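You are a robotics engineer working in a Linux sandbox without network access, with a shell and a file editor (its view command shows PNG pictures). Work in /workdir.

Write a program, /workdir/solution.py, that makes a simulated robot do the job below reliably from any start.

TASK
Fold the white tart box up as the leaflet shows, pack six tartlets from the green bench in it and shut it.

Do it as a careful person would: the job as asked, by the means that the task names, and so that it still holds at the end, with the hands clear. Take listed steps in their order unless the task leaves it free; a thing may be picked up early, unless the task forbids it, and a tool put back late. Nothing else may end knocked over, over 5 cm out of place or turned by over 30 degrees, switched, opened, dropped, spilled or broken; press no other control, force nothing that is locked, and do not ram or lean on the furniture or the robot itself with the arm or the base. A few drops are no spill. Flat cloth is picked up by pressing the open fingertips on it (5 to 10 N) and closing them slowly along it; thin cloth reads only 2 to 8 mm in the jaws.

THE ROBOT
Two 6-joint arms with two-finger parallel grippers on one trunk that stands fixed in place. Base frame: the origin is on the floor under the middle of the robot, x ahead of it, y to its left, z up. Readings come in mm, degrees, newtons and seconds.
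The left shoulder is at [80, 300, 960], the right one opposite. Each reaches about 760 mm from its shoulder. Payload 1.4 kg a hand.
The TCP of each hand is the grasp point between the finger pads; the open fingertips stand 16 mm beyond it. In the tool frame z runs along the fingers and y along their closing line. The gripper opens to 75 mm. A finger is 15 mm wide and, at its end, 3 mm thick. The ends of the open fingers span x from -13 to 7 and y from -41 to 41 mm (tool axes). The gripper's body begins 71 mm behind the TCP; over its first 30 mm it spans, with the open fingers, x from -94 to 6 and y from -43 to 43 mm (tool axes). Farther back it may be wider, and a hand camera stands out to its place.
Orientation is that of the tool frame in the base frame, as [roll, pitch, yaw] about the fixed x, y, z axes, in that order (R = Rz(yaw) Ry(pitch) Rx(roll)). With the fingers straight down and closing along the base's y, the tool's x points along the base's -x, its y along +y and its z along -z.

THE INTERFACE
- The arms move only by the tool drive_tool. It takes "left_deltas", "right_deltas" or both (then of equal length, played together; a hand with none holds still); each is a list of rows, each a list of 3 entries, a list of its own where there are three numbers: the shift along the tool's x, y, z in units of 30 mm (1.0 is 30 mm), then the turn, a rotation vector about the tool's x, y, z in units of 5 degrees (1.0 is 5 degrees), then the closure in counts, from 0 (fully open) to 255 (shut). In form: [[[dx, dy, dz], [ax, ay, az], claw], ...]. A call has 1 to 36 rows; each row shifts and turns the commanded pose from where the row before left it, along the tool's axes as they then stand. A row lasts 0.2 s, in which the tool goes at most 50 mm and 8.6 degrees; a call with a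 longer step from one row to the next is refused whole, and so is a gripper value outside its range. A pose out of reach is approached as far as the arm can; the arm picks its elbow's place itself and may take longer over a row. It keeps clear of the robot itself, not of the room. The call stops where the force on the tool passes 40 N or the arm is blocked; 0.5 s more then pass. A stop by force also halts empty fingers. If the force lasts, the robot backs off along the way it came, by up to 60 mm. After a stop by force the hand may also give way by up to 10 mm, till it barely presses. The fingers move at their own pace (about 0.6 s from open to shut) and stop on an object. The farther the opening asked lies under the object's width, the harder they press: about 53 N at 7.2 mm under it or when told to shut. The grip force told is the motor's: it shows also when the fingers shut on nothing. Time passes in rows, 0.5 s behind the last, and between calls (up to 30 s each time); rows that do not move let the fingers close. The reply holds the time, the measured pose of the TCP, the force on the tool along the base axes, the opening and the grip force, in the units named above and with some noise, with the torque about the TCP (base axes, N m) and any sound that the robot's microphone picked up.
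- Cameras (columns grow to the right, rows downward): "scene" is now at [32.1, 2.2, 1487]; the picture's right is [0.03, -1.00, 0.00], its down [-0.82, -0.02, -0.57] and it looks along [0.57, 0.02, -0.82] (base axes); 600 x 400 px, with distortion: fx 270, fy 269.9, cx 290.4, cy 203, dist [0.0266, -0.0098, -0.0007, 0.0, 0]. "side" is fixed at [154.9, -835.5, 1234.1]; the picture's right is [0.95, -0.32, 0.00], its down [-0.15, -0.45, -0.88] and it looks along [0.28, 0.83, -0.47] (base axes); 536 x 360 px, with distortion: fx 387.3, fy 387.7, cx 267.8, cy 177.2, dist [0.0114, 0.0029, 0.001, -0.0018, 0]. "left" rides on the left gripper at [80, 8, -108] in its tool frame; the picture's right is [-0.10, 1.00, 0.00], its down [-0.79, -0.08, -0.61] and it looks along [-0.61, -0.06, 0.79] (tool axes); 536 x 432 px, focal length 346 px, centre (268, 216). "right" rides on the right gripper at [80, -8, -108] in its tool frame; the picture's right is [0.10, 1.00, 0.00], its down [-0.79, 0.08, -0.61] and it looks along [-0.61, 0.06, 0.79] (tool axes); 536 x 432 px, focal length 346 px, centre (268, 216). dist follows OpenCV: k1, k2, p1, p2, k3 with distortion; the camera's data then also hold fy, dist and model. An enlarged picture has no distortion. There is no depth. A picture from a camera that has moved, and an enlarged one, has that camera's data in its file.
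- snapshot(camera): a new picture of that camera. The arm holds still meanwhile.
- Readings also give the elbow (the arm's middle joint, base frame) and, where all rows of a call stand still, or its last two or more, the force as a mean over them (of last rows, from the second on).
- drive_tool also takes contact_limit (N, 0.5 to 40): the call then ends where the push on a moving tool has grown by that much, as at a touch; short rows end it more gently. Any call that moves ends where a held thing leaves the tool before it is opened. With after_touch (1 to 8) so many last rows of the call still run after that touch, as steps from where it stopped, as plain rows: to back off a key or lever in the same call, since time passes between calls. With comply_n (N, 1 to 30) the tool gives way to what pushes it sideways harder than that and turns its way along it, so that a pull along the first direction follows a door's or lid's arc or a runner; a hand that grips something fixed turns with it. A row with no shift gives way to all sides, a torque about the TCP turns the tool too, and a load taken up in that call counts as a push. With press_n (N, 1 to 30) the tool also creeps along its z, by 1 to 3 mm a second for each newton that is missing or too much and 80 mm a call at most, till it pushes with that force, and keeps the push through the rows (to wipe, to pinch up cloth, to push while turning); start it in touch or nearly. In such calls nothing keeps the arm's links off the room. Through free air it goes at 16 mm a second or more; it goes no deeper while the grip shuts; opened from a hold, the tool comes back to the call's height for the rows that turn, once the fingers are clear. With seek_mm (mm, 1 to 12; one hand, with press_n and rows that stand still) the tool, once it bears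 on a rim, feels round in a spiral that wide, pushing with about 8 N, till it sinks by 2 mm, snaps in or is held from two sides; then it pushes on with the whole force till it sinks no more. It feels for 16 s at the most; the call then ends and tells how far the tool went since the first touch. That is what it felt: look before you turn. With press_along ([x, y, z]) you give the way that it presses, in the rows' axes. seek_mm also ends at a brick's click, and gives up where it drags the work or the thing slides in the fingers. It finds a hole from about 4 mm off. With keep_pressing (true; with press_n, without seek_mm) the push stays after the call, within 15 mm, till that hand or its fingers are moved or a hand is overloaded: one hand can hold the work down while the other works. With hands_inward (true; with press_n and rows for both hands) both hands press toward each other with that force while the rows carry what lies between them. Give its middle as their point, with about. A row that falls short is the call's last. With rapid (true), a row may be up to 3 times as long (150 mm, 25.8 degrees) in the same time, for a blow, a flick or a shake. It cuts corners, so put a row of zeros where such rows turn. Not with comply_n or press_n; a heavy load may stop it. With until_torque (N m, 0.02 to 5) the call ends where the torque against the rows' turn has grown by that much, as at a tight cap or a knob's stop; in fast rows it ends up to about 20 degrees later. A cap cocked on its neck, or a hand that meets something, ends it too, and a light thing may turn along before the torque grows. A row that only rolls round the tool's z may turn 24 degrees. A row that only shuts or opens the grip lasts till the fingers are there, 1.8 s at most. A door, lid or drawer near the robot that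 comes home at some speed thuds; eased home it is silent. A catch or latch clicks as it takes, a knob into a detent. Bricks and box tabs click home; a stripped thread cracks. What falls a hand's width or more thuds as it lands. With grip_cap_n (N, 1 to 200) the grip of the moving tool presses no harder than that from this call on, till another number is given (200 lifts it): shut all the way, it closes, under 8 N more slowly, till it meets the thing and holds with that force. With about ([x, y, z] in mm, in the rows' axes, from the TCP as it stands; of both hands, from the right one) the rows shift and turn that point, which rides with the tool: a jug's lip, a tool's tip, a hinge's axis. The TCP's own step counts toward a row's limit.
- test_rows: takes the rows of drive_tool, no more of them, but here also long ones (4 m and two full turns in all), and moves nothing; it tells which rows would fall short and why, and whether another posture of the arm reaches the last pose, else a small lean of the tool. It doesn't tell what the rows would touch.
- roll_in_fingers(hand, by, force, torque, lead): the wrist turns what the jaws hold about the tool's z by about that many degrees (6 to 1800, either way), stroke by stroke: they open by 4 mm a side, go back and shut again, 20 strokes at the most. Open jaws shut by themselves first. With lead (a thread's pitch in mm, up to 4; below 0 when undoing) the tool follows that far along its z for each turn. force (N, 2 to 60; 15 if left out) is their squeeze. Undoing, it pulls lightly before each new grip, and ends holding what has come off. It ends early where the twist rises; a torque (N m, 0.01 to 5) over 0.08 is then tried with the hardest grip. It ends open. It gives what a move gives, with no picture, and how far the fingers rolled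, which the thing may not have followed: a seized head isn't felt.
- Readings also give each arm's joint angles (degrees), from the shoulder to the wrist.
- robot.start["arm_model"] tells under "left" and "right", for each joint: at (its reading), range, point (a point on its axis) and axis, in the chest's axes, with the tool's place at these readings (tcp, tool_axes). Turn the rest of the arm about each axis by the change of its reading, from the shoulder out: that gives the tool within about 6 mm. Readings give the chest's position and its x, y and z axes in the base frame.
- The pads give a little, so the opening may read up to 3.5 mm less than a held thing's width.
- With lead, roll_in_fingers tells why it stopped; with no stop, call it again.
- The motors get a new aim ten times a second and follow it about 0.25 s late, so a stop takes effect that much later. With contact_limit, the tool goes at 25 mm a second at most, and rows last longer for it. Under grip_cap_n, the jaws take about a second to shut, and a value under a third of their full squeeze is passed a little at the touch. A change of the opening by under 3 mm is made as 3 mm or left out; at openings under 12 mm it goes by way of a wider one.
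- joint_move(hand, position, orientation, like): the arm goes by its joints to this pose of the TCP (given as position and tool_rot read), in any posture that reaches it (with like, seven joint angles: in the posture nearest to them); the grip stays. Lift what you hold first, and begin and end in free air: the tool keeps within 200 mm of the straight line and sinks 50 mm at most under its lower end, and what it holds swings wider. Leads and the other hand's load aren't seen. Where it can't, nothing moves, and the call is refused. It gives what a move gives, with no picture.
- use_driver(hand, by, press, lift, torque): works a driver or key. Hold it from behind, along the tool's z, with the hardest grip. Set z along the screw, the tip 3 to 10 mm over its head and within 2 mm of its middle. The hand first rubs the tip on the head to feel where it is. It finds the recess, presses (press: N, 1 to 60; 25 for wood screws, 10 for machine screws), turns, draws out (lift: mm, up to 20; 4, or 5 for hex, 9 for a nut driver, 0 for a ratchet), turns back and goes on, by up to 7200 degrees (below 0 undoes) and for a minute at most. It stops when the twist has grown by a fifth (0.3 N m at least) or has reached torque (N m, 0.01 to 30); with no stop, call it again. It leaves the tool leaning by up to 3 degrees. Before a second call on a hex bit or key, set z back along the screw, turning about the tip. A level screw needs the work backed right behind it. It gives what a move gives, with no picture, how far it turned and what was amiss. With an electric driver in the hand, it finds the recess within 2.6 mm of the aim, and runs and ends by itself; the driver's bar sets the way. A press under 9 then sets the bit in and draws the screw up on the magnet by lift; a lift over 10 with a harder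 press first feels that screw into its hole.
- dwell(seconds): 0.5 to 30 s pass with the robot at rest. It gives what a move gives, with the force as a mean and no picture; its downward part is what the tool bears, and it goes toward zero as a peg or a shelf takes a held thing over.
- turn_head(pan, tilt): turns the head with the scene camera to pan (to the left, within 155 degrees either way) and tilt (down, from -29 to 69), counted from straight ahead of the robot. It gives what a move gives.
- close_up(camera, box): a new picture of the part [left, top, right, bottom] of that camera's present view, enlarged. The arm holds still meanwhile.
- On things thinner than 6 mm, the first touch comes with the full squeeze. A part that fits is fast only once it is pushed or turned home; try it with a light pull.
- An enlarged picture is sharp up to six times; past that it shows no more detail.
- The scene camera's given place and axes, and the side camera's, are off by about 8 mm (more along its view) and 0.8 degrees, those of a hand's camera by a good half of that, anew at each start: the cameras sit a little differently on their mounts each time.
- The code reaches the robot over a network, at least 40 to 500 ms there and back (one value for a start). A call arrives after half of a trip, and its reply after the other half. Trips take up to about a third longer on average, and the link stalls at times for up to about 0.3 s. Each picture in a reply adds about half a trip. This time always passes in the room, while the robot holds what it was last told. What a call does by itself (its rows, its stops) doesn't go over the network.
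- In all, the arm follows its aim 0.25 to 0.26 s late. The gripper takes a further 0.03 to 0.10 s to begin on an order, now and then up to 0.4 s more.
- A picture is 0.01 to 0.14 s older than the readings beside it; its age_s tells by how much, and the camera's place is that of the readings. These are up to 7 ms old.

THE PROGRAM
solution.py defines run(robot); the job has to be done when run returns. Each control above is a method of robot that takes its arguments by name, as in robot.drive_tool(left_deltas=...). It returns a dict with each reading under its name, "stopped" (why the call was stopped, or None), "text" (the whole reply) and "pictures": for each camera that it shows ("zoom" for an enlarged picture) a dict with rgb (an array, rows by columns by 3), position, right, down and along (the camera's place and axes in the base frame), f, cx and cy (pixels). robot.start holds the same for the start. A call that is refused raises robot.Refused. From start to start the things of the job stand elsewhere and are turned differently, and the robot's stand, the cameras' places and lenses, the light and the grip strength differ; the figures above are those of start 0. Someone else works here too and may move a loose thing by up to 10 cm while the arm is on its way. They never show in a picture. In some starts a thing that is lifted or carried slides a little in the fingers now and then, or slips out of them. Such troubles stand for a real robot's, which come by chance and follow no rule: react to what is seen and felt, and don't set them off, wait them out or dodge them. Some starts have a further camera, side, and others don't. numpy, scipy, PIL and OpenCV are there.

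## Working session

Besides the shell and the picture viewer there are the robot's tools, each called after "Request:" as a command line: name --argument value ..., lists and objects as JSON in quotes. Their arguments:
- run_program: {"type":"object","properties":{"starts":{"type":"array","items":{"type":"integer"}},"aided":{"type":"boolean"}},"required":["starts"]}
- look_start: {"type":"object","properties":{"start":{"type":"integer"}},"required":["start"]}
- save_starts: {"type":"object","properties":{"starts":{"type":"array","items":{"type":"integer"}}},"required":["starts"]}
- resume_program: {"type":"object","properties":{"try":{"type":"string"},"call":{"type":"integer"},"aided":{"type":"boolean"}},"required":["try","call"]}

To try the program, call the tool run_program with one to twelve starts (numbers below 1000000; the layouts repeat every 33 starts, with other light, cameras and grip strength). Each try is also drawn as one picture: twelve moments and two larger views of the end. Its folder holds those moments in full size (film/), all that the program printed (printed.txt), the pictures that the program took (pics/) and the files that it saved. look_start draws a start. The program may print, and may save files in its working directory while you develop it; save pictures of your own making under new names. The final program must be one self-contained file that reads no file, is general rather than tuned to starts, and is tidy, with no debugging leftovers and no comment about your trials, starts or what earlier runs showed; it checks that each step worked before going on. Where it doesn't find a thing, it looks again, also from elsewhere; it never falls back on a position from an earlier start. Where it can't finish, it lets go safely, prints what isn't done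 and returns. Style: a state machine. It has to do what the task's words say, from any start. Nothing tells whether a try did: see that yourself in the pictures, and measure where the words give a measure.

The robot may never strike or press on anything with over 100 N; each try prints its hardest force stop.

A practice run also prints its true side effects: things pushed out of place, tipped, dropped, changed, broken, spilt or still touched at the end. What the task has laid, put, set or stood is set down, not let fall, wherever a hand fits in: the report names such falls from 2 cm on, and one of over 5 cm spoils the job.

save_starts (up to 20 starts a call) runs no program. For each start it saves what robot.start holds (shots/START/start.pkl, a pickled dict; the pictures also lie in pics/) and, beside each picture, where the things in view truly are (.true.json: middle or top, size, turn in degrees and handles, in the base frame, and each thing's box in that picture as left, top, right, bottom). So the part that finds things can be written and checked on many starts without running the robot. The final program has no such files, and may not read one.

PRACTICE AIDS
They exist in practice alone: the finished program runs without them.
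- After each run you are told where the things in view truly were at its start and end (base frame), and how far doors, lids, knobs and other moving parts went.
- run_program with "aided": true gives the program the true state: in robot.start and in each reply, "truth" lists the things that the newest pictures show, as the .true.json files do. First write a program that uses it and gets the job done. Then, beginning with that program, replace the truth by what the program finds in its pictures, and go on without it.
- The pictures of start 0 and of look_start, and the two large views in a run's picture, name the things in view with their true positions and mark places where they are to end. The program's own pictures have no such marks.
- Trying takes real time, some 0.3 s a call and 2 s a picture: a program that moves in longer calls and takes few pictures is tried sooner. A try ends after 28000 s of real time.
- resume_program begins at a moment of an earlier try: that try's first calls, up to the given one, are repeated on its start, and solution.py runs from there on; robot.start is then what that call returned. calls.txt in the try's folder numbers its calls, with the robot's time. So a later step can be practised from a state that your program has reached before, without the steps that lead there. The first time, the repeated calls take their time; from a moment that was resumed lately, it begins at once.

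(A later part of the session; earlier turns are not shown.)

```bash
cd /workdir && cat src/d_rig.py src/f_hands.py
```

```text
# ------------------------------------------------------------------ moving the arms

OPEN = 75.
STIFFNESS = np.radians([80, 80, 80, 10, 10, 10])
FRICTION = {'left': [.35, .3, .45, 1.25, 1.15, .85], 'right': [.46, .3, .45, 1.35, .98, 1.02]}
LOAD_FRICTION = np.array([0, 3.4, 2.4, 0, 0, 0]) / 1000
SAG = np.array([0, -.09, -.3, .03, -.05, 0])
COMMAND_RANGE = (LOWER + [.4, .4, -5, .4, .4, .4], UPPER - .4)
# The robot's deck reaches this far (x, y, z); right of NEIGHBOURS (y, z) other things stand on the bench.
DECK = np.array([162., 430., 895.])
NEIGHBOURS = (-610., 870.)
WRIST_BALLS = [(68, 76, 35), (76, 27, 37), (0, 0, 54)]
FOREARM_BALLS = [(70, -45, 32), (85, 0, 28), (120, -45, 40), (170, -50, 60)]
FINGER_BALLS = 10
CELL = 4.
PLAN_X, PLAN_Y = np.arange(120, 900, CELL), np.arange(-800, 560, CELL)
FENCE_LEAN = .5


class Setback(Exception):
    """A step did not go as planned."""


def hand_hull(width):
    """Corner points of the hand behind its fingertips; the last eight are the camera's."""
    finger = [(6, 26, -55), (6, 26, -71), (-97, 26, -71), (-97, 8, -58), (-56, 12, -40), (-56, 0, -40)]
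    points = [(x, side * (width / 2 + y), z) for side in (1, -1) for x, y, z in finger]
    points += [(x, y, z) for x in (-94, 6) for y in (-43, 43) for z in (-71, -101)]
    points += [(-44 + 31 * cos(a), 31 * sin(a), z) for a in range(0, 360, 45) for z in (-135, -200)]
    points += [(80 + x, y, -108 + z) for x in (-18, 18) for y in (-24, 24) for z in (-18, 18)]
    return np.array(points, float)


def hand_balls(width):
    """Balls (x, y, z, radius) that cover the hand, those of the fingers first."""
    finger = [(-2, 2, 8, 9), (-6, 3, -10, 13), (-14, 3, -30, 19), (-30, 3, -48, 22), (-59, 0, -73, 33)]
    body = [(-25, 0, -86, 38), (-67, 0, -88, 43), (-42, 0, -130, 31), (-42, 0, -169, 28), (35, 0, -122, 14), (85, 0, -114, 24)]
    return np.array([(x, side * (width / 2 + y), z, r) for side in (1, -1) for x, y, z, r in finger] + body, float)


def joint_room(q):
    return min((q - LOWER).min(), (UPPER - q).min())


def gap_between(a, b):
    return (cdist(a[:, :3], b[:, :3]) - a[:, 3, None] - b[:, 3]).min()


def best(candidates, score, what):
    """The candidate with the highest score; a score of None rules one out."""
    scored = [(value, i) for i, candidate in enumerate(candidates) if (value := score(candidate)) is not None]
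    if not scored:
        raise Setback(f'no pose of the hand will do for {what}')
    return candidates[max(scored)[1]]


def fingertips(point, x, z=(0, 0, -1)):
    """The tool's pose with the middle of its fingertips at this point."""
    return pose(point, frame(z, x)) @ shift(z=-TIP)


def row(A, B, width):
    step = invert(A) @ B
    return [(step[:3, 3] / 30).tolist(), (rotvec(step[:3, :3]) / 5).tolist(), float(np.clip(255 * (1 - width / OPEN), 0, 255))]


class Arm:
    """One arm: where its tool truly is, and the commands that make up for its soft, rubbing joints."""

    def __init__(self, hand, reading):
        self.hand = hand
        self.offsets = np.zeros(6)
        self.mount = np.eye(4)
        self.fence = np.full(len(PLAN_Y), PLAN_X[-1])
        self.way_down, self.adrift = None, True
        self.width = reading[hand + '_grip_width']
        self.read(reading)
        self.anchor(read_pose(reading, hand))

    def read(self, reading):
        self.joints = inverse(self.hand, read_pose(reading, self.hand))
        self.opening = reading[self.hand + '_grip_width']
        self.force = np.array(reading[self.hand + '_ft_force'])

    def anchor(self, command):
        """Starts afresh from a commanded pose that is known."""
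        self.command = command
        self.goal = self.joints.copy()
        self.way = np.clip((inverse(self.hand, command) - self.joints - SAG) / self.band(self.joints), -1, 1)
        self.push, self.trim = np.zeros(3), np.zeros((2, 6))

    def place(self, q):
        return self.mount @ forward(self.hand, q + self.offsets)

    def solve(self, T):
        return inverse(self.hand, invert(self.mount) @ T) - self.offsets

    @property
    def pose(self):
        return self.place(self.joints)

    @property
    def aim(self):
        return self.place(self.goal)

    def band(self, q):
        """How far each joint trails its command."""
        T, points, axes = linkage(self.hand, q)
        lever = apply(T, [-30, 0, -110]) - points
        return FRICTION[self.hand] + LOAD_FRICTION * np.abs(lever[:, 1] * axes[:, 0] - lever[:, 0] * axes[:, 1])

    def lead(self, T, push):
        """The command under which the tool moves on to T and pushes with this force at its fingertips."""
        q = self.solve(T)
        self.way = np.clip(self.way + (q - self.goal) / .15, -1, 1)
        self.goal, self.push = q, push
        ahead = (self.band(q) + np.where(self.way > 0, *self.trim)) * self.way
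        return forward(self.hand, np.clip(q + SAG + ahead + self.give(q) @ push, *COMMAND_RANGE))

    def give(self, q):
        """How far each joint gives per newton on the fingertips."""
        tool, points, axes = linkage(self.hand, q)
        return np.cross(axes, apply(tool, [0, 0, TIP]) - points) / 1000 / STIFFNESS[:, None]

    def lag(self):
        """The further push that would bring the tool to its aim."""
        return np.linalg.lstsq(self.give(self.goal), self.goal - self.joints, rcond=None)[0]

    def cover(self, q, width):
        """Balls that cover the arm at these joint angles, as the motors reckon it."""
        T, (_, shoulder, elbow, wrist, centre, _), axes = linkage(self.hand, q)
        hand = hand_balls(width)
        hand[:, :3] = apply(T, hand[:, :3])
        links = [[*(wrist + a * unit(end - wrist) + b * cross(unit(end - wrist), axes[3])), radius]
                 for end, balls in ((centre, WRIST_BALLS), (elbow, FOREARM_BALLS)) for a, b, radius in balls]
        return np.vstack([hand, links, np.c_[np.linspace(elbow, shoulder, 4), np.full(4, 50.)]])

    def balls(self, T, width):
        """Balls that cover the arm where it truly is."""
        balls = self.cover(self.solve(T) + self.offsets, width)
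        return np.c_[apply(self.mount, balls[:, :3]), balls[:, 3]]

    def sweep(self, path, width):
        path = [item if isinstance(item, tuple) else (item, width) for item in path]
        return np.vstack([self.cover(self.solve(T), opening) for T, opening in path])

    def room(self, T, width, rival=None, things=None):
        """A rough margin (degrees, or some mm) of a pose to the joints' limits, the robot, the room, the other arm and things."""
        q = self.solve(T)
        room = joint_room(q)
        if room < 0:
            return room
        corners, (tool, (_, shoulder, elbow, *_), _) = hand_hull(width), linkage(self.hand, q)
        (x, y, z), read = apply(T, corners).T, apply(tool, corners)
        robot = min((np.abs(read) - DECK).max(1).min(), np.hypot(x, y).min() - 90,
                    cdist(read, [shoulder, (shoulder + elbow) / 2, elbow]).min() - 65)
        fence = np.interp(y, PLAN_Y, self.fence) + FENCE_LEAN * (z - BENCH) - x
        aside = np.maximum(y - NEIGHBOURS[0], z - NEIGHBOURS[1])
        room = min(room, robot / 2 + 3, (z.min() - BENCH - CARD) / 2 + 2, fence.min() / 4, aside.min() / 4)
        if rival is not None and room >= 0:
            room = min(room, gap_between(self.cover(q, width), rival) / 3)
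        if things is not None and len(things) and room >= 0:
            room = min(room, gap_between(self.balls(T, width), things) / 3)
        return room

    def leeway(self, path, width, rival=None, things=None):
        """The least room along a path of poses, or of (pose, opening) pairs."""
        least = np.inf
        for item in path:
            least = min(least, self.room(*(item if isinstance(item, tuple) else (item, width)), rival, things))
            if least < 0:
                break
        return least


class Rig:
    """The robot's two arms."""

    def __init__(self, robot):
        self.robot = robot
        self.reading = robot.start
        self.clicks = 0
        self.left, self.right = Arm('left', robot.start), Arm('right', robot.start)

    def partner(self, arm):
        return self.left if arm is self.right else self.right

    def other(self, arm):
        """Balls that cover the other arm."""
        other = self.partner(arm)
        return other.cover(other.goal, other.width)

    def take(self, reading):
        self.reading = reading
        self.clicks += sum(line.count('click') for line in reading['text'].splitlines() if line.startswith('heard'))
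        self.left.read(reading)
        self.right.read(reading)

    def send(self, arm, commands, yielding=False, **options):
        """Drives through (commanded pose, opening) pairs. With yielding, card that leaves the fingers is no reason to stop."""
        while commands:
            steps = [(arm.command, 0)]
            for T, width in commands:
                start = steps[-1][0]
                distance, angle = apart(start, T)
                count = int(max(distance / 48, angle / 8.3)) + 1
                steps += [(blend(start, T, (i + 1) / count), width) for i in range(count)]
            rows = [row(A, B, width) for (A, _), (B, width) in zip(steps, steps[1:37])]
            self.take(self.robot.drive_tool(**{arm.hand + '_deltas': rows}, **options))
            arm.command, commands, stopped = steps[len(rows)][0], steps[len(rows) + 1:], self.reading['stopped']
            if stopped and yielding and 'held thing left' in stopped:
                other = self.partner(arm)
                holding = [(other.command, other.width)]
                for each in arm, other:
                    each.command, each.adrift = read_pose(self.reading, each.hand), True
                self.send(other, holding, yielding=True)
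                commands = steps[int(re.search(r'\d+', stopped)[0]):]
            elif stopped or 'out of reach' in self.reading['text']:
                for each in self.left, self.right:
                    each.anchor(read_pose(self.reading, each.hand))
                    each.adrift = True
                raise Setback(stopped or 'a row fell short')

    def bearable(self, arm, points):
        """The share of their push that (pose, opening, push) points can have before the command would lie in the robot itself."""
        for share in 1, .9, .8, .7, .6, .5:
            twin = copy(arm)
            steps = [(arm.command, 0)] + [(twin.lead(T, 1.1 * share * push), width) for T, width, push in points[:36]]
            rows = [row(A, B, width) for (A, _), (B, width) in zip(steps, steps[1:])]
            if 'fall short' not in self.robot.test_rows(**{arm.hand + '_deltas': rows})['text']:
                return share
        return .4

    def move(self, arm, path, width=None, push=None, step=25, twist=6, rest=1, **options):
        """Takes the tool along true poses; an item of the path may also be (pose, opening) or (pose, opening, push)."""
        if width is not None:
            arm.width = width
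        last = (arm.aim, arm.width, arm.push)
        points = []
        for item in path if isinstance(path, list) else [path]:
            T, opening, force = (*item, None)[:3] if isinstance(item, tuple) else (item, None, None)
            opening = last[1] if opening is None else opening
            force = np.array(force if force is not None else last[2] if push is None else push, float)
            distance, angle = apart(last[0], T)
            count = int(max(distance / step, angle / twist, np.linalg.norm(force - last[2]) / 3) - 1e-6) + 1
            points += [(blend(last[0], T, t), last[1] + t * (opening - last[1]), last[2] + t * (force - last[2]))
                       for t in np.arange(1, count + 1) / count]
            last = (T, opening, force)
        if min(joint_room(arm.solve(T)) for T, _, _ in points) < .5:
            raise Setback('a pose is out of reach')
        share = self.bearable(arm, points) if np.linalg.norm(last[2]) > 5 else 1
        log(*['  share', arm.hand, share] * (share < 1))
        commands = [(arm.lead(T, share * force), opening) for T, opening, force in points]
        arm.width = last[1]
        self.send(arm, commands + commands[-1:] * rest, **options)

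    def track(self, arm, path, most, **options):
        """Follows a path under a load, item by item, pushing as hard as the lag shows to be needed, up to most."""
        for item in path:
            push = arm.push + .8 * arm.lag()
            self.move(arm, [item], push=push * min(1, most / max(np.linalg.norm(push), 1e-6)), **options)

    def jump(self, arm, T):
        """Goes by the joints to a pose in free air, which also makes the commanded pose known again."""
        q = arm.solve(T)
        command = forward(arm.hand, q)
        self.take(self.robot.joint_move(
            hand=arm.hand, position=command[:3, 3].tolist(), like=np.insert(q, 2, 0).tolist(),
            orientation=Rotation.from_matrix(command[:3, :3]).as_euler('xyz', degrees=True).tolist()))
        arm.anchor(command)
        arm.adrift = False

    def settle(self, arm, tries=2):
        """Works off what is left of the joints' lag in free air, and trims their lead for the moves that follow."""
        for _ in range(tries):
            error, band = arm.goal - arm.joints, arm.band(arm.goal)
            self.note(arm, error, band)
            if np.abs(error / [1, 1, 1, 2, 2, 3]).max() < .12:
                return
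            lacking = np.where(np.abs(arm.way) > .9, error * np.sign(arm.way), 0)
            arm.trim += np.where([arm.way > 0, arm.way < 0], lacking, np.minimum(lacking, 0))
            arm.trim = np.clip(arm.trim, -.8 * band, .8 * band)
            arm.way = np.where((lacking <= 0) & (np.abs(error) > .08), np.sign(error), arm.way)
            T = arm.lead(arm.aim, arm.push)
            self.send(arm, [(blend(arm.command, T, .5), arm.width), (T, arm.width), (T, arm.width)])

    def route(self, arm, corners):
        """Poses on the way through these, going evenly by the joints."""
        poses = []
        for A, B in zip(corners, corners[1:]):
            distance, angle = apart(A, B)
            count = int(max(distance / 32, angle / 6.5)) + 1
            poses += [arm.place(q) for q in np.linspace(arm.solve(A), arm.solve(B), count + 1)[1:]]
        return poses

    def detours(self, arm, start, goal):
        """Corners of ways from start to goal: straight, over the top, then ever more roundabout."""
        for here, there in (0, 0), (40, 0), (0, 40), (40, 40), (90, 40), (40, 90), (90, 90), (150, 150):
            yield [shift(z=here) @ start] * (here > 0) + [shift(z=there) @ goal] * (there > 0) + [goal]
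        dice = np.random.default_rng(0)
        for spread in np.linspace(.3, 1.5, 300):
            first, last = (shift(*dice.normal(0, 25 * spread, 2), dice.uniform(0, 90)) @ T @ shift(z=-dice.uniform(0, 50))
                           for T in (start, goal))
            middle = (arm.solve(start) + arm.solve(goal)) / 2 + dice.normal([0, -12, 0, 0, 0, 0], spread * np.array([20, 12, 15, 25, 25, 25]))
            yield [first, arm.place(np.clip(middle, LOWER + 5, UPPER - 5)), last, goal]

    def travel(self, arm, T, width, things):
        """Goes through free air to T, clear of the other arm and of things (balls)."""
        other, start, widest = self.other(arm), arm.aim, max(width, arm.width)
        ends = [(E, arm.room(E, widest, other), gap_between(arm.balls(E, widest), things)) for E in (start, T)]

        def clear(P):
            slack = [(room + apart(P, E)[0] / 20 - 1, gap + apart(P, E)[0] / 8 - 4) for E, room, gap in ends]
            room, gap = np.min(slack + [(4, 10)], axis=0)
            return (joint_room(arm.solve(P)) > .6 and arm.room(P, widest, other) >= room
                    and gap_between(arm.balls(P, widest), things) >= gap)

        for corners in self.detours(arm, start, T):
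            if all(clear(C) for C in corners):
                poses = self.route(arm, [start] + corners)
                if all(clear(P) for P in poses):
                    arm.trim[:] = 0
                    return self.move(arm, poses, width=width, push=(0, 0, 0), step=45, twist=8, rest=0, grip_cap_n=200)
        raise Setback('there is no clear way for the hand')


# ------------------------------------------------------------------ taking hold of the card


def along_panel(angle, depth, along=0., lean=0., flip=1):
    """In a crease's frame: the fingers lie along a panel that stands at this angle, their tips at depth from the crease."""
    return spin([0, -1, 0], angle) @ pose([depth, along, 0], turn(UP, lean) @ frame([-1, 0, 0], [0, flip, 0])) @ shift(z=-TIP)


def astride(tilt, inner, width, along, lean, flip):
    """In a crease's frame: one fingertip stands on the card at x = inner, and the hand is tipped inward about it."""
    return shift(inner, along, CARD / 2) @ spin([0, -1, 0], tilt) @ shift(width / 2) @ along_panel(90, 0, 0, lean, flip)


def jaws_at_edge(crease, span, slope, skew, overlap, choice):
    """Pose and opening of jaws at this slope that reach over the edge of a panel which still lies askew between them."""
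    gap = overlap * np.tan(np.radians(skew))
    across = shift(z=gap / 2 - span * sin(skew))
    return crease @ spin([0, -1, 0], slope) @ across @ along_panel(0, span * cos(skew) - overlap, *choice), gap


def leading_tip(inward, height, tilt, width, along, lean, flip):
    """In a crease's frame: the inner fingertip is at this place, and the fingers point inward by tilt."""
    return shift(-inward, along, height) @ spin([0, -1, 0], 90 - tilt) @ shift(z=-width / 2) @ along_panel(0, 0, 0, lean, flip)


class Hands(Sight):
    """Pressing on the box, pinching it and carrying it."""

    def standing(self, *spared):
        """Balls on the tartlets and on the card that stands off the bench, but for these panels."""
        card = self.box.points(spared)
        card = card[card[:, 2] > BENCH + 12]
        return np.vstack([np.c_[card, np.zeros(len(card))], tartlet_balls(self.tartlets)])

    def approach(self, arm, far, near, width, confirm=True):
        """Brings a hand by way of far to near, just short of the box."""
        self.reach(arm, far, width)
        if confirm:
            self.confirm()
        self.move(arm, near)
        self.settle(arm)

    def withdraw(self, arm, step):
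        """Shifts the hand by as much of this step as the arm allows."""
        for part in 1, .8, .6, .4, .2:
            T = shift(*np.multiply(step, part)) @ arm.aim
            if joint_room(arm.solve(T)) > 1 and arm.room(T, arm.width) > min(arm.room(arm.aim, arm.width), 1) - .4:
                return self.move(arm, T, push=(0, 0, 0), rest=0)

    def let_go(self, arm, width, step):
        self.move(arm, arm.aim, width=width, push=(0, 0, 0), rest=3, grip_cap_n=200, yielding=True)
        arm.way_down = None
        self.withdraw(arm, step)

    def check_pinch(self, arm, what, thickest=8):
        self.show(arm, 'pinch')
        if not 1 < arm.opening < thickest:
            raise Setback(f'the jaws did not close on the {what}')

    def plan_press(self, arm, spots, rival):
        """A pose of the shut hand with its fingertips on one of these spots, as upright as may be."""
        things = self.standing()

        def place(choice):
            spot, tilt, swing, roll = choice
            way = heading(bearing(spot - arm_base(arm.hand)) + swing) * sin(tilt) - UP * cos(tilt)
            return fingertips(spot, heading(roll), way)

        def score(choice):
            T = place(choice)
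            room = min(arm.leeway([T, shift(z=45) @ T], 0, rival, things), (apply(T, hand_hull(0))[:, 2].min() - BENCH - 18) / 2)
            return min(room, 10) - .12 * choice[1] if room > 3 else None

        return place(best([(spot, tilt, swing, roll) for spot in spots for tilt in (0, 15, 25, 35, 45)
                           for swing in (range(-90, 91, 30) if tilt else (0,)) for roll in range(0, 360, 30)], score, 'holding the box'))

    def press(self, arm, T, force, confirm=True):
        """Sets the shut fingertips down at T and pushes down."""
        self.approach(arm, shift(z=40) @ T, shift(z=9) @ T, 0, confirm)
        T = shift(z=-3) @ T
        self.move(arm, [T, (T, None, -force * UP)], step=5, rest=0)
        self.show(arm, 'press')

    def release(self, arm):
        self.move(arm, arm.aim, push=(0, 0, 0), rest=0)
        self.withdraw(arm, 45 * UP)

    def plan_grip(self, arms, walls, places):
        """An arm, and a pose in which it pinches one of these walls and can hold the box at places: (place, rival's balls)."""
        def place(choice):
            _, wall, *grip = choice
            return self.box.crease(wall) @ shift(-3 * (wall == 'front wall')) @ along_panel(self.box.angles[wall], 30, *grip)

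        def score(choice):
            arm, T = choice[0], place(choice)
            room = arm.leeway([T, shift(z=50) @ T], 24, self.other(arm), tartlet_balls(self.tartlets))
            for P, rival in places:
                room = min(room, arm.room(P @ invert(self.box.place) @ T, 3, rival)) if room > 3 else room
            return min(room, 12) - .03 * abs(choice[3]) - .01 * abs(choice[2]) if room > 3 else None

        choice = best([(arm, wall, along, lean, flip) for arm in arms for wall in walls for along in (-35, -18, 0, 18, 35)
                       for lean in (-50, -40, -30, -20, 20, 30, 40, 50) for flip in (1, -1)], score, 'holding the box')
        return choice[0], place(choice)

    def grip(self, arm, T):
        """Comes down on an upright wall and pinches it."""
        self.approach(arm, shift(z=50) @ T, shift(z=35) @ T, 24)
        self.move(arm, T, step=7)
        self.move(arm, T, width=0, rest=4)
        self.check_pinch(arm, 'wall', 13)

    def carry(self, arm, target, lift=3):
        """Takes the box that the arm holds to target, just over the bench."""
        start, grip = self.box.place, invert(self.box.place) @ arm.aim
        self.expect(self.box.moved(target))
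        self.move(arm, [shift(z=lift) @ blend(start, target, t) @ grip for t in np.linspace(0, 1, 10)] + [target @ grip], step=15, twist=4)
        arm.way_down = levelled(target) @ grip

    def will_do(self, place, plan):
        """Whether the box has room at place, and plan finds poses for the hands there."""
        box, self.box = self.box, self.box.moved(place)
        try:
            x, y, _ = self.box.points().T
            return x.min() > DECK[0] + 6 and (np.interp(y, PLAN_Y, self.left.fence) - x).min() > 5 and plan() is not None
        except Setback:
            return False
        finally:
            self.box = box

    def ready(self, plan, places, walls, tolerance=22, lift=3):
        """Whether the box lies about at one of these places, so that plan works. If not, it is carried by one of these walls
        to a place that will do. Places where the step has gone wrong before come last."""
        def awkward(place):
            return any(alike(place, other, 9) for other in self.awkward)

        here = self.box.place
        nearby = [here] * any(alike(here, place, tolerance) for place in places)
        for place in sorted(nearby + [place for place in places if not alike(here, place, 9)], key=awkward):
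            if not self.will_do(place, plan):
                continue
            if place is here:
                return True
            try:
                arm, T = self.plan_grip((self.left, self.right), walls, [(blend(here, place, t), None) for t in (.5, 1)])
            except Setback:
                continue
            log('bring', place[:2, 3], bearing(place[:, 0]))
            self.grip(arm, T)
            self.carry(arm, place, lift)
            self.let_go(arm, 24, 50 * UP)
            return False
        raise Setback('there is no place for the box where the hands can work on it')
```

```bash
cd /workdir && cat src/g_fold.py
```

```text
# ------------------------------------------------------------------ folding

SIDES = ('near side', 'far side')
WINGS = ('far wing', 'near wing')
LOCKED = {'front wall': 90, 'wall top': 83, 'inner wall': 97, 'near side': 89.5, 'far side': 89.5, 'near front ear': 90, 'far front ear': 90}
# Places for the box: farther from the robot than the bench asks for, y, and turn.
WORK_PLACES = [(0, -215, 180), (0, -215, 191), (0, -200, 172), (0, -235, 198), (0, -250, 174), (0, -175, 170), (-15, -250, 198), (15, -215, 191)]
PACKING_PLACES = [(0, -140, 176), (0, -140, 190), (0, -150, 165), (25, -140, 176), (-25, -140, 176), (0, -110, 182), (0, -175, 176)]
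INNER_WALL = ((-25, 0, 25), 52, 13)
# The way of the leading fingertip that rolls the front wall over: inward of the crease, height, tilt, opening.
RAISE = [(-135, 40, 52, 0), (-124, 9, 52, 0), (-71, 9, 52, 0), (-65, 24, 52, 0), (-54, 42, 53, 10), (-39, 56, 54, 22), (-23, 64, 55, 30),
         (-6, 68, 55, 34), (12, 67, 52, 38)]
ROLL = [(24, 62, 44, 46), (33, 50, 28, 47), (35, 40, 12, 46), (32, 30, 0, 42)]
SQUEEZE = [(28, 31, 0, 32), (22, 31, 0, 25), (16, 30, 0, 18), (10, 30, 0, 10)]


class Folding(Hands):
    """The leaflet's steps. Card springs back, so each crease is taken well past where it is to stand, and held there."""

    def work_places(self):
        x = min(max(self.edge + 68, 365), np.interp(-215, PLAN_Y, self.left.fence) - 165)
        return [lying(x + more, y, yaw) for more, y, yaw in WORK_PLACES]

    def packing_places(self):
        return [lying(max(self.edge + 90, 400) + more, y, yaw) for more, y, yaw in PACKING_PLACES]

    def plan_prise(self, name, spots, span, inset):
        """Where the jaws stand astride a panel, how far they can tip, the panel's extent and their opening."""
        arm, crease, angle = self.right, self.box.crease(name), self.box.angles[name]
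        extent = span * cos(angle) + CARD / 2 * sin(angle)
        width = min(extent + inset + 10, OPEN)
        level = -np.degrees(CARD / width) - .9
        other, things = self.other(arm), self.standing(*hanging_on(name))

        def most_tilt(choice):
            T = crease @ astride(level, -inset, width, *choice)
            room = arm.leeway([T, T @ shift(z=-55), shift(x=-14) @ T], width, other, things)
            if room <= 3:
                return None
            tilt = next((k for k in range(5, 60, 5) if arm.room(crease @ astride(k, -inset, extent, *choice), extent, other, things) <= 3), 60)
            return tilt - 5, min(room, 10)

        def score(choice):
            found = most_tilt(choice)
            return found and sum(found) - .2 * abs(choice[1]) - .02 * abs(choice[0])

        choice = best([(a, lean, flip) for a in spots for lean in (0, -15, 15) for flip in (1, -1)], score, 'lifting the ' + name)
        return choice, level, most_tilt(choice)[0], extent, width

    def prise(self, name, lifts, spots, span, inset):
        """Lifts a panel that lies on the bench: the jaws take it from its crease to its edge, and the hand tips inward."""
        arm, crease, angle = self.right, self.box.crease(name), self.box.angles[name]
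        choice, level, tilt, extent, width = self.plan_prise(name, spots, span, inset)
        forces = (21, 14) if angle < 15 else (13, 10)
        log('prise', name, angle, choice, tilt)
        T, height = crease @ astride(level, -inset, width, *choice), span * sin(angle)
        self.approach(arm, T @ shift(z=-height - 40), T @ shift(z=-height - 12), width)
        self.expect(self.box.bent({lifts: max(angle + 5, 20)}), lifts)
        T = shift(z=-3) @ T
        self.move(arm, T @ shift(z=-8), rest=0)
        self.move(arm, [T, (T, None, -forces[0] * UP)], step=5)
        self.move(arm, T, width=0, rest=5, grip_cap_n=15)
        held = arm.opening
        self.show(arm, 'held')
        if held > extent - 11:
            inner = -inset + (width - held) / 2
            self.move(arm, [(shift(z=-3) @ crease @ astride(k, inner, held, *choice), 0, -np.interp(k, [20, 45], forces) * UP)
                            for k in np.r_[np.arange(level + 4, tilt, 4), tilt]], rest=0, twist=9, grip_cap_n=15, yielding=True)
        self.show(arm, 'tilted')
        self.move(arm, [(shift(z=6) @ arm.aim, None, (0, 0, 0)), (shift(z=10) @ arm.aim, min(arm.opening + 16, OPEN))],
                  width=min(arm.opening + 4, OPEN), grip_cap_n=200, yielding=True)
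        self.move(arm, T @ shift(z=-55), twist=8, rest=0)

    def plan_pinch(self, name, place):
        """How to close the jaws on a side that stands a little open, and how far it can be folded with the box at place."""
        arm, crease, angle, span = self.right, self.box.crease(name), self.box.angles[name], WIDTHS[name]
        moved, other, plans = self.box.moved(place).crease(name), self.other(arm), []
        for ahead in 0, 12, 24, 34, 44, 52, 58:
            start = angle + ahead
            if angle < 15 or start > max(95, angle):
                continue
            lowest = max(5 * cos(ahead) / sin(angle), (4 + (span * sin(ahead) + 11) * cos(start)) / sin(start))
            for choice in [(a, lean, flip) for a in (0, -40, 40) for lean in (0, -15, 15, -30, 30) for flip in (1, -1)]:
                overlap = min(span * cos(ahead) - lowest - .12 * abs(choice[1]), 26)
                if overlap < 13:
                    continue
                closing = [jaws_at_edge(crease, span, start, skew, overlap, choice) for skew in np.linspace(ahead, 0, 8)]
                entry = closing[0][0]
                room = arm.leeway([entry, entry @ shift(z=-45), closing[-1]], closing[0][1] + 19, other)
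                if room <= 3:
                    continue
                top = next((a for a in range(80, 155, 5) if arm.room(moved @ along_panel(a, span - overlap, *choice), 3, other) <= 3), 155) - 5
                if top >= 120:
                    value = top + min(room, 10) + .5 * min(overlap, 20) - .2 * ahead - .15 * abs(choice[1]) - .03 * abs(choice[0])
                    plans.append((value, (start, top, closing, (span - overlap, *choice))))
        return max(plans, key=lambda plan: plan[0])[1] if plans else None

    def raise_side(self, name):
        """Prises a side up till the jaws can pinch it; pinched, it takes the box to its work place and is folded."""
        arm, place = self.right, self.work_places()[0]
        plan = self.plan_pinch(name, place)
        if plan is None:
            return self.prise(name, name, (0, -40, 40), WIDTHS[name], 6)
        start, top, closing, grip = plan
        log('fold', name, start, top, np.round(grip))
        here, there, upright = self.box.crease(name), self.box.moved(place).crease(name), max(start, 80)

        def arc(crease, first, last, count):
            return [crease @ along_panel(a, *grip) for a in np.linspace(first, last, count)]

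        poses, widths = zip(*closing)
        self.approach(arm, poses[0] @ shift(z=-45), poses[0] @ shift(z=-30), widths[0] + 19)
        self.expect(self.box.bent({name: sprung(upright)}), name)
        self.move(arm, poses[0], step=6)
        self.move(arm, [(poses[0], widths[0] + 8)] + list(zip(poses[:1] + poses, widths + (0,))), rest=3, yielding=True)
        self.check_pinch(arm, name)
        self.expect(self.box.moved(place).bent({name: sprung(top) + 3}), *hanging_on(name))
        self.move(arm, arc(here, start, upright, 6) + arc(there, upright, upright, 1), step=14, twist=5)
        self.move(arm, arc(there, upright, top, 10), twist=8)
        self.take(self.robot.dwell(seconds=12))
        self.show(arm, 'top')
        self.move(arm, arc(there, top, 83, 9), twist=8)
        self.let_go(arm, 30, -50 * arm.aim[:3, 2])

    def ear_pose(self, name, angle, side_angle, flip, lean):
        crease = self.box.bent({PANELS[name][0]: side_angle}).crease(name)
        upward = np.sign(crease[2, 1])
        return crease @ along_panel(angle, 41, upward * 29, (90 + lean) * upward, flip)

    def plan_ear(self, name, target, sides):
        """How to pinch an ear from above and turn it to target, and the poses that this takes."""
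        arm, angle = self.right, self.box.angles[name]

        def poses(choice):
            ahead, *grip = choice
            return [self.ear_pose(name, a, *grip) @ shift(z=z)
                    for a, z in [(a, 0) for a in np.linspace(angle + ahead, target, 9)] + [(85, -40), (angle + ahead, -50)]]

        def score(choice):
            room = arm.leeway(poses(choice), 20)
            return min(room, 10) - .1 * choice[0] - .2 * abs(choice[1] - 86) - .15 * abs(choice[3]) if room > 2.5 else None

        choice = best([(ahead, side, flip, lean) for ahead in (0, 12, 24) for side in sides for flip in (1, -1) for lean in (0, -12, 12)],
                      score, 'folding the ' + name)
        return choice, poses(choice)

    def fold_ear(self, name, choice, target, seconds):
        """Turns an ear about its upright crease, while the other hand holds the box."""
        arm, angle, side = self.right, self.box.angles[name], PANELS[name][0]
        ahead, *grip = choice
        log(name, angle, choice)
        T = self.ear_pose(name, angle + ahead, *grip)
        entry = pose(self.ear_pose(name, angle + ahead / 3, (self.box.angles[side] + grip[0]) / 2, *grip[1:])[:3, 3], T[:3, :3])
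        width = 26 + abs(self.box.angles[side] - grip[0]) * .6 + ahead * .7
        self.approach(arm, entry @ shift(z=-50), entry @ shift(z=-30), width, confirm=False)
        self.move(arm, entry, step=6)
        self.move(arm, (T, 0), step=3, rest=3, yielding=True)
        self.check_pinch(arm, name)
        rest = sprung(target) + seconds / 4
        self.expect(self.box.bent({name: rest}), name, side)
        self.move(arm, [self.ear_pose(name, a, *grip) for a in np.linspace(angle + ahead, target, 21)], twist=8)
        self.take(self.robot.dwell(seconds=seconds))
        self.show(arm, 'top')
        self.move(arm, [self.ear_pose(name, a, *grip) for a in np.linspace(target, rest, 10)], twist=8)
        self.let_go(arm, 26, -45 * arm.aim[:3, 2])

    def fold_front_ear(self, name):
        def plan():
            spots = [(x, -152, CARD) for x in ((35, 0, -30) if name == 'far front ear' else (-60, -30, 0))]
            choice, poses = self.plan_ear(name, 150, (78, 86))
            return choice, self.plan_press(self.left, apply(self.box.place, spots), self.right.sweep(poses, 20))

        if self.ready(plan, self.work_places(), SIDES):
            choice, T = plan()
            self.press(self.left, T, 10)
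            self.look()
            self.fold_ear(name, choice, 150, 5)
            self.release(self.left)

    def fold_back_ear(self, name):
        def plan():
            walls = [wall for wall in (*SIDES, 'front wall') if wall != PANELS[name][0]]
            choice, poses = self.plan_ear(name, 155, (90,))
            return choice, self.plan_grip([self.left], walls, [(self.box.place, self.right.sweep(poses, 10))])

        if self.ready(plan, self.work_places(), SIDES):
            choice, grip = plan()
            self.grip(*grip)
            self.look()
            self.fold_ear(name, choice, 155, 15)
            self.let_go(self.left, 24, 50 * UP)

    def start_inner_wall(self):
        if self.ready(lambda: (self.plan_prise('wall top', *INNER_WALL), self.plan_roll()), self.work_places(), SIDES):
            self.prise('wall top', 'inner wall', *INNER_WALL)

    def plan_upright(self, name, rival):
        """How the jaws stand astride a side with one fingertip on the floor: their pose when open, then their pose and opening
        when they have set the side upright, and how far back they are clear of it."""
        arm, crease, span = self.right, self.box.crease(name), WIDTHS[name]
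        things = self.standing(*hanging_on(name))
        inset, tilt = min(50, OPEN - 10 - span * cos(self.box.angles[name])), 8
        width = CARD / 2 + inset * cos(tilt) + span * cos(95 - tilt)

        def place(choice, opening):
            return shift(z=-2) @ crease @ astride(tilt, -inset, opening, *choice)

        def score(choice):
            room = min(arm.room(place(choice, OPEN), OPEN, rival, things), arm.room(place(choice, OPEN) @ shift(z=-75), OPEN))
            return min(room, 12) - .05 * abs(choice[1]) - .1 * abs(choice[0]) if room > 3 else None

        choice = best([(a, lean, flip) for a in (0, -20, -40) for lean in (0, -15, 15, -28, 28, -40, 40) for flip in (1, -1)],
                      score, 'holding the ' + name)
        return place(choice, OPEN), (place(choice, width), width), span / cos(choice[1])

    def rolling(self, points, lean):
        return [(self.box.crease('front wall') @ leading_tip(*point, 47, lean, 1), point[3]) for point in points]

    def plan_roll(self):
        """The left hand's lean for the roll, and the right hand's hold on the far side."""
        def score(lean):
            room = self.left.leeway(self.rolling(RAISE + ROLL + SQUEEZE, lean), None, None, tartlet_balls(self.tartlets))
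            return min(room, 10) - .2 * abs(lean - 21) if room > 3.5 else None

        lean = best([15, 18, 21, 24, 27, 30], score, 'the front wall')
        self.plan_lock(self.left.sweep(self.rolling(SQUEEZE[-1:], lean), None), 4)
        return lean, self.plan_upright('far side', self.left.sweep(self.rolling(RAISE + ROLL, lean), None))

    def roll_front(self):
        """The left hand shovels the front wall up, rolls the inner wall over the ears and squeezes the two together."""
        if not self.ready(self.plan_roll, self.work_places(), SIDES):
            return
        left, right, path = self.left, self.right, self.rolling
        lean, (T, upright, clear) = self.plan_roll()
        log('roll', lean)
        self.approach(right, T @ shift(z=-clear - 25), T @ shift(z=-clear - 10), OPEN)
        self.move(right, [T @ shift(z=-12), T, (T, None, -14 * UP)], step=8, rest=0)
        self.show(right, 'hold')
        self.look()
        axes = self.box.crease('front wall')[:3, :3]
        raising = [(*item, axes @ unit([-point[1], 0, -point[0]]) * 1.5) for item, point in zip(path(RAISE, lean), RAISE)]
        self.approach(left, raising[0][0], raising[0][0], 0, confirm=False)
        self.expect(self.box.bent({'front wall': 48, 'wall top': 25, 'inner wall': 62}), *hanging_on('front wall'))
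        self.move(left, path(RAISE[1:3], lean), step=9)
        self.move(left, raising[3:-1], step=9, twist=4, yielding=True)
        self.show(left, 'up')
        self.move(right, upright, step=2)
        self.move(left, raising[-1:], step=9, twist=4, yielding=True)
        for item, point in zip(path(ROLL, lean), ROLL):
            for _ in range(4):
                self.track(left, [item], 16, step=9, twist=4, yielding=True)
                if left.pose[2, 3] - left.aim[2, 3] < 6 or point[2] > 20:
                    break
            self.show(left, 'roll')
        self.move(left, left.aim, push=-4 * UP, yielding=True)
        self.move(right, right.aim, width=upright[1] + 7, yielding=True)
        for item in path(SQUEEZE, lean):
            self.move(left, [item], step=9, rest=2, yielding=True)
        self.move(left, left.aim, width=0, push=(0, 0, 0), rest=4, yielding=True)
        self.check_pinch(left, 'rolled wall', 14)
        self.let_go(right, OPEN, -70 * right.aim[:3, 2])
        self.mark('squeezed')
        self.lock_front()

    def plan_lock(self, rival, least):
        """Where the right fingertips press on the wall's top. Under load the command lies well beside the hand and needs room, too."""
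        arm, crease = self.right, self.box.crease('front wall')

        def place(choice):
            along, roll, lean = choice
            return fingertips(apply(crease, [-1, along, 56]), crease[:3, :3] @ heading(roll), crease[:3, :3] @ [0, sin(lean), -cos(lean)])

        def score(choice):
            room, q = arm.leeway([place(choice), shift(z=40) @ place(choice)], 0, rival), arm.solve(place(choice))
            loaded = gap_between(arm.cover(q + arm.give(q) @ (-30 * UP), 0), rival) / 3 + 2
            return min(room, loaded, 8) - .02 * abs(choice[0]) - 3 * abs(sin(choice[1])) - .2 * choice[2] if room > least else None

        return place(best([(a, roll, lean) for a in (-55, -70, -85) for roll in range(0, 360, 30) for lean in (0, 8, 16)], score, 'the wall top'))

    def lock_front(self):
        """The right hand presses on the rolled wall's top while the left one works the inner wall till both tabs click home."""
        left, right = self.left, self.right
        T = self.plan_lock(np.vstack([left.cover(q, 12) for q in (left.goal, left.joints)]), 0)
        slack = self.box
        self.expect(self.box.bent(LOCKED))
        self.move(right, right.aim, width=0, rest=2)
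        self.press(right, T, 20, confirm=False)
        for attempt in range(8):
            if self.clicks > 1:
                break
            if attempt == 1:
                self.move(left, shift(z=BENCH + 13 - apply(left.pose, [0, 0, TIP])[2]) @ left.aim, step=6, yielding=True)
            if attempt % 2 == 0:
                self.move(right, right.aim, push=-18 * UP, rest=0)
            self.move(left, left.aim, width=0, rest=5, grip_cap_n=200 if attempt % 2 else 5, yielding=True)
            self.move(right, right.aim, push=-28 * UP, rest=2)
            self.show(right, 'pressed')
            self.move(left, left.aim, width=12.5, rest=4, grip_cap_n=200, yielding=True)
            self.show(left, 'eased')
        self.before = slack
        self.release(right)
        self.let_go(left, 26 if self.clicks > 1 else 60, 55 * UP)

    def locked(self):
        return self.clicks > 1 and self.box.angles['front wall'] > 76

    def plan_back(self):
        """The right hand's poses that roll the tray, held by a side, from flat to upright over its back crease."""
        arm, box = self.right, self.box
        hinge = box.crease('back wall')

        def poses(choice, count):
            slide, wall, *grip = choice
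            T = box.crease(wall) @ along_panel(90, 28, 0, *grip)
            return [hinge @ shift(-slide * a / 90, 0, -min(a / 8, 4)) @ spin([0, 1, 0], a) @ invert(hinge) @ T for a in np.linspace(0, 90, count)]

        def score(choice):
            room = arm.leeway(poses(choice, 7), 9, self.other(arm))
            return min(room, 12) - .1 * abs(choice[2]) - .02 * choice[0] if room > 3 else None

        return poses(best([(slide, wall, lean, flip) for slide in (60, 120) for wall in SIDES for lean in (-30, -15, 15, 30) for flip in (1, -1)],
                          score, 'raising the back wall'), 19)

    def raise_back(self):
        """Rolls the tray over its back crease while the lid lies on the bench, and sets it down again."""
        if not self.ready(self.plan_back, self.work_places(), SIDES):
            return
        arm, poses = self.right, self.plan_back()
        self.grip(arm, poses[0])
        self.expect(self.box.bent({'back wall': 39}), 'back wall')
        arm.way_down = arm.aim
        self.move(arm, poses, step=14, twist=5)
        self.take(self.robot.dwell(seconds=20))
        self.show(arm, 'top')
        self.move(arm, poses[::-1], step=14, twist=5)
        self.let_go(arm, 24, 50 * UP)

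    def plan_lid_fold(self, box, name, target, rival=None):
        """How the right hand pinches a wing from its upper end, or the flap from its edge: its pose by the panel's angle."""
        arm, start = self.right, box.angles[name]

        def place(choice, angle, part):
            _, tilt, along, lean, flip = choice
            crease = box.bent({'back wall': box.angles['back wall'] + tilt * part}).crease(name)
            return crease @ along_panel(angle, 22 if name == 'flap' else 29, along, lean, flip)

        def poses(choice):
            path = [place(choice, np.interp(t, [0, 1], [start + choice[0], target]), t) for t in np.linspace(0, 1, 7)]
            return path + [path[0] @ shift(z=-50), place(choice, sprung(target), 0) @ shift(z=-45)]

        def score(choice):
            room = arm.leeway(poses(choice), 20, rival)
            return min(room, 10) - .15 * choice[0] - .06 * abs(choice[1]) - .02 * abs(choice[2]) if room > 3 else None

        if name == 'flap':
            grips = [(tilt, along, lean, flip) for tilt in (0, -15, -30) for along in (0, -40, 40) for lean in (0, -25, 25) for flip in (1, -1)]
        else:
            up = 1 if name == 'near wing' else -1
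            grips = [(tilt, up * 38, up * lean, up) for tilt in (0, 15, 30) for lean in (72, 62, 82)]
        choice = best([(ahead, *grip) for ahead in (0, 15, 30) for grip in grips], score, 'folding the ' + name)
        return choice[0], lambda angle, part: place(choice, angle, part), poses(choice)

    def fold_on_lid(self, name, target, seconds):
        """Folds a wing or the flap, while the left hand holds the tray."""
        arm, start = self.right, self.box.angles[name]
        ahead, place, _ = self.plan_lid_fold(self.box, name, target, self.other(arm))
        entry = pose(place(start + ahead / 3, 0)[:3, 3], place(start + ahead, 0)[:3, :3])
        self.approach(arm, entry @ shift(z=-50), entry @ shift(z=-32), 30 + .7 * ahead, confirm=False)
        self.move(arm, entry, step=6)
        self.move(arm, (place(start + ahead, 0), 0), step=3, rest=3, yielding=True)
        self.check_pinch(arm, name)
        rest = sprung(target) + seconds / 5
        self.expect(self.box.bent({name: rest}), name)
        self.move(arm, [place(np.interp(t, [0, 1], [start + ahead, target]), t) for t in np.linspace(0, 1, 20)], twist=8)
        self.take(self.robot.dwell(seconds=seconds))
        self.show(arm, 'top')
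        self.move(arm, [place(np.interp(t, [0, 1], [rest, target]), t) for t in np.linspace(1, 0, 10)], twist=8)
        self.let_go(arm, 30, -45 * arm.aim[:3, 2])
        self.park(arm)

    def plan_wings(self, names):
        """Where the tray is held tipped for the wings, and the left hand's grip on it."""
        for more, y, yaw in (0, -160, 125), (-20, -160, 125), (0, -160, 115), (20, -160, 125), (-20, -190, 120):
            tipped = lying(max(self.edge + 110, 432) + more, y, yaw) @ shift(y=-80) @ spin([1, 0, 0], 15) @ shift(y=80)
            with suppress(Setback):
                swept = np.vstack([self.right.sweep(self.plan_lid_fold(self.box.moved(tipped), name, 157)[2], 20) for name in names])
                return tipped, self.plan_grip([self.left], ['front wall'], [(tipped, swept), (self.packing_places()[0], None)])
        raise Setback('no pose of the hands will do for the wings')

    def fold_wings(self, names):
        """The left hand turns the tray and tips it forward, which brings the wings within the right hand's reach."""
        if not self.ready(partial(self.plan_wings, names), self.work_places() + self.packing_places(), SIDES):
            return
        tipped, grip = self.plan_wings(names)
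        self.grip(*grip)
        self.carry(self.left, tipped)
        for name in names:
            self.look(lifted=True)
            self.fold_on_lid(name, 157, 30)
        self.look(lifted=True)
        self.carry(self.left, self.packing_places()[0])
        self.let_go(self.left, 24, 50 * UP)

    def fold_flap(self):
        def plan():
            swept = self.right.sweep(self.plan_lid_fold(self.box, 'flap', 110)[2], 20)
            return self.plan_grip([self.left], ['front wall'], [(self.box.place, swept)])

        if self.ready(plan, self.packing_places(), (*SIDES, 'front wall')):
            self.grip(*plan())
            self.look()
            self.fold_on_lid('flap', 110, 1)
            self.let_go(self.left, 24, 50 * UP)
```

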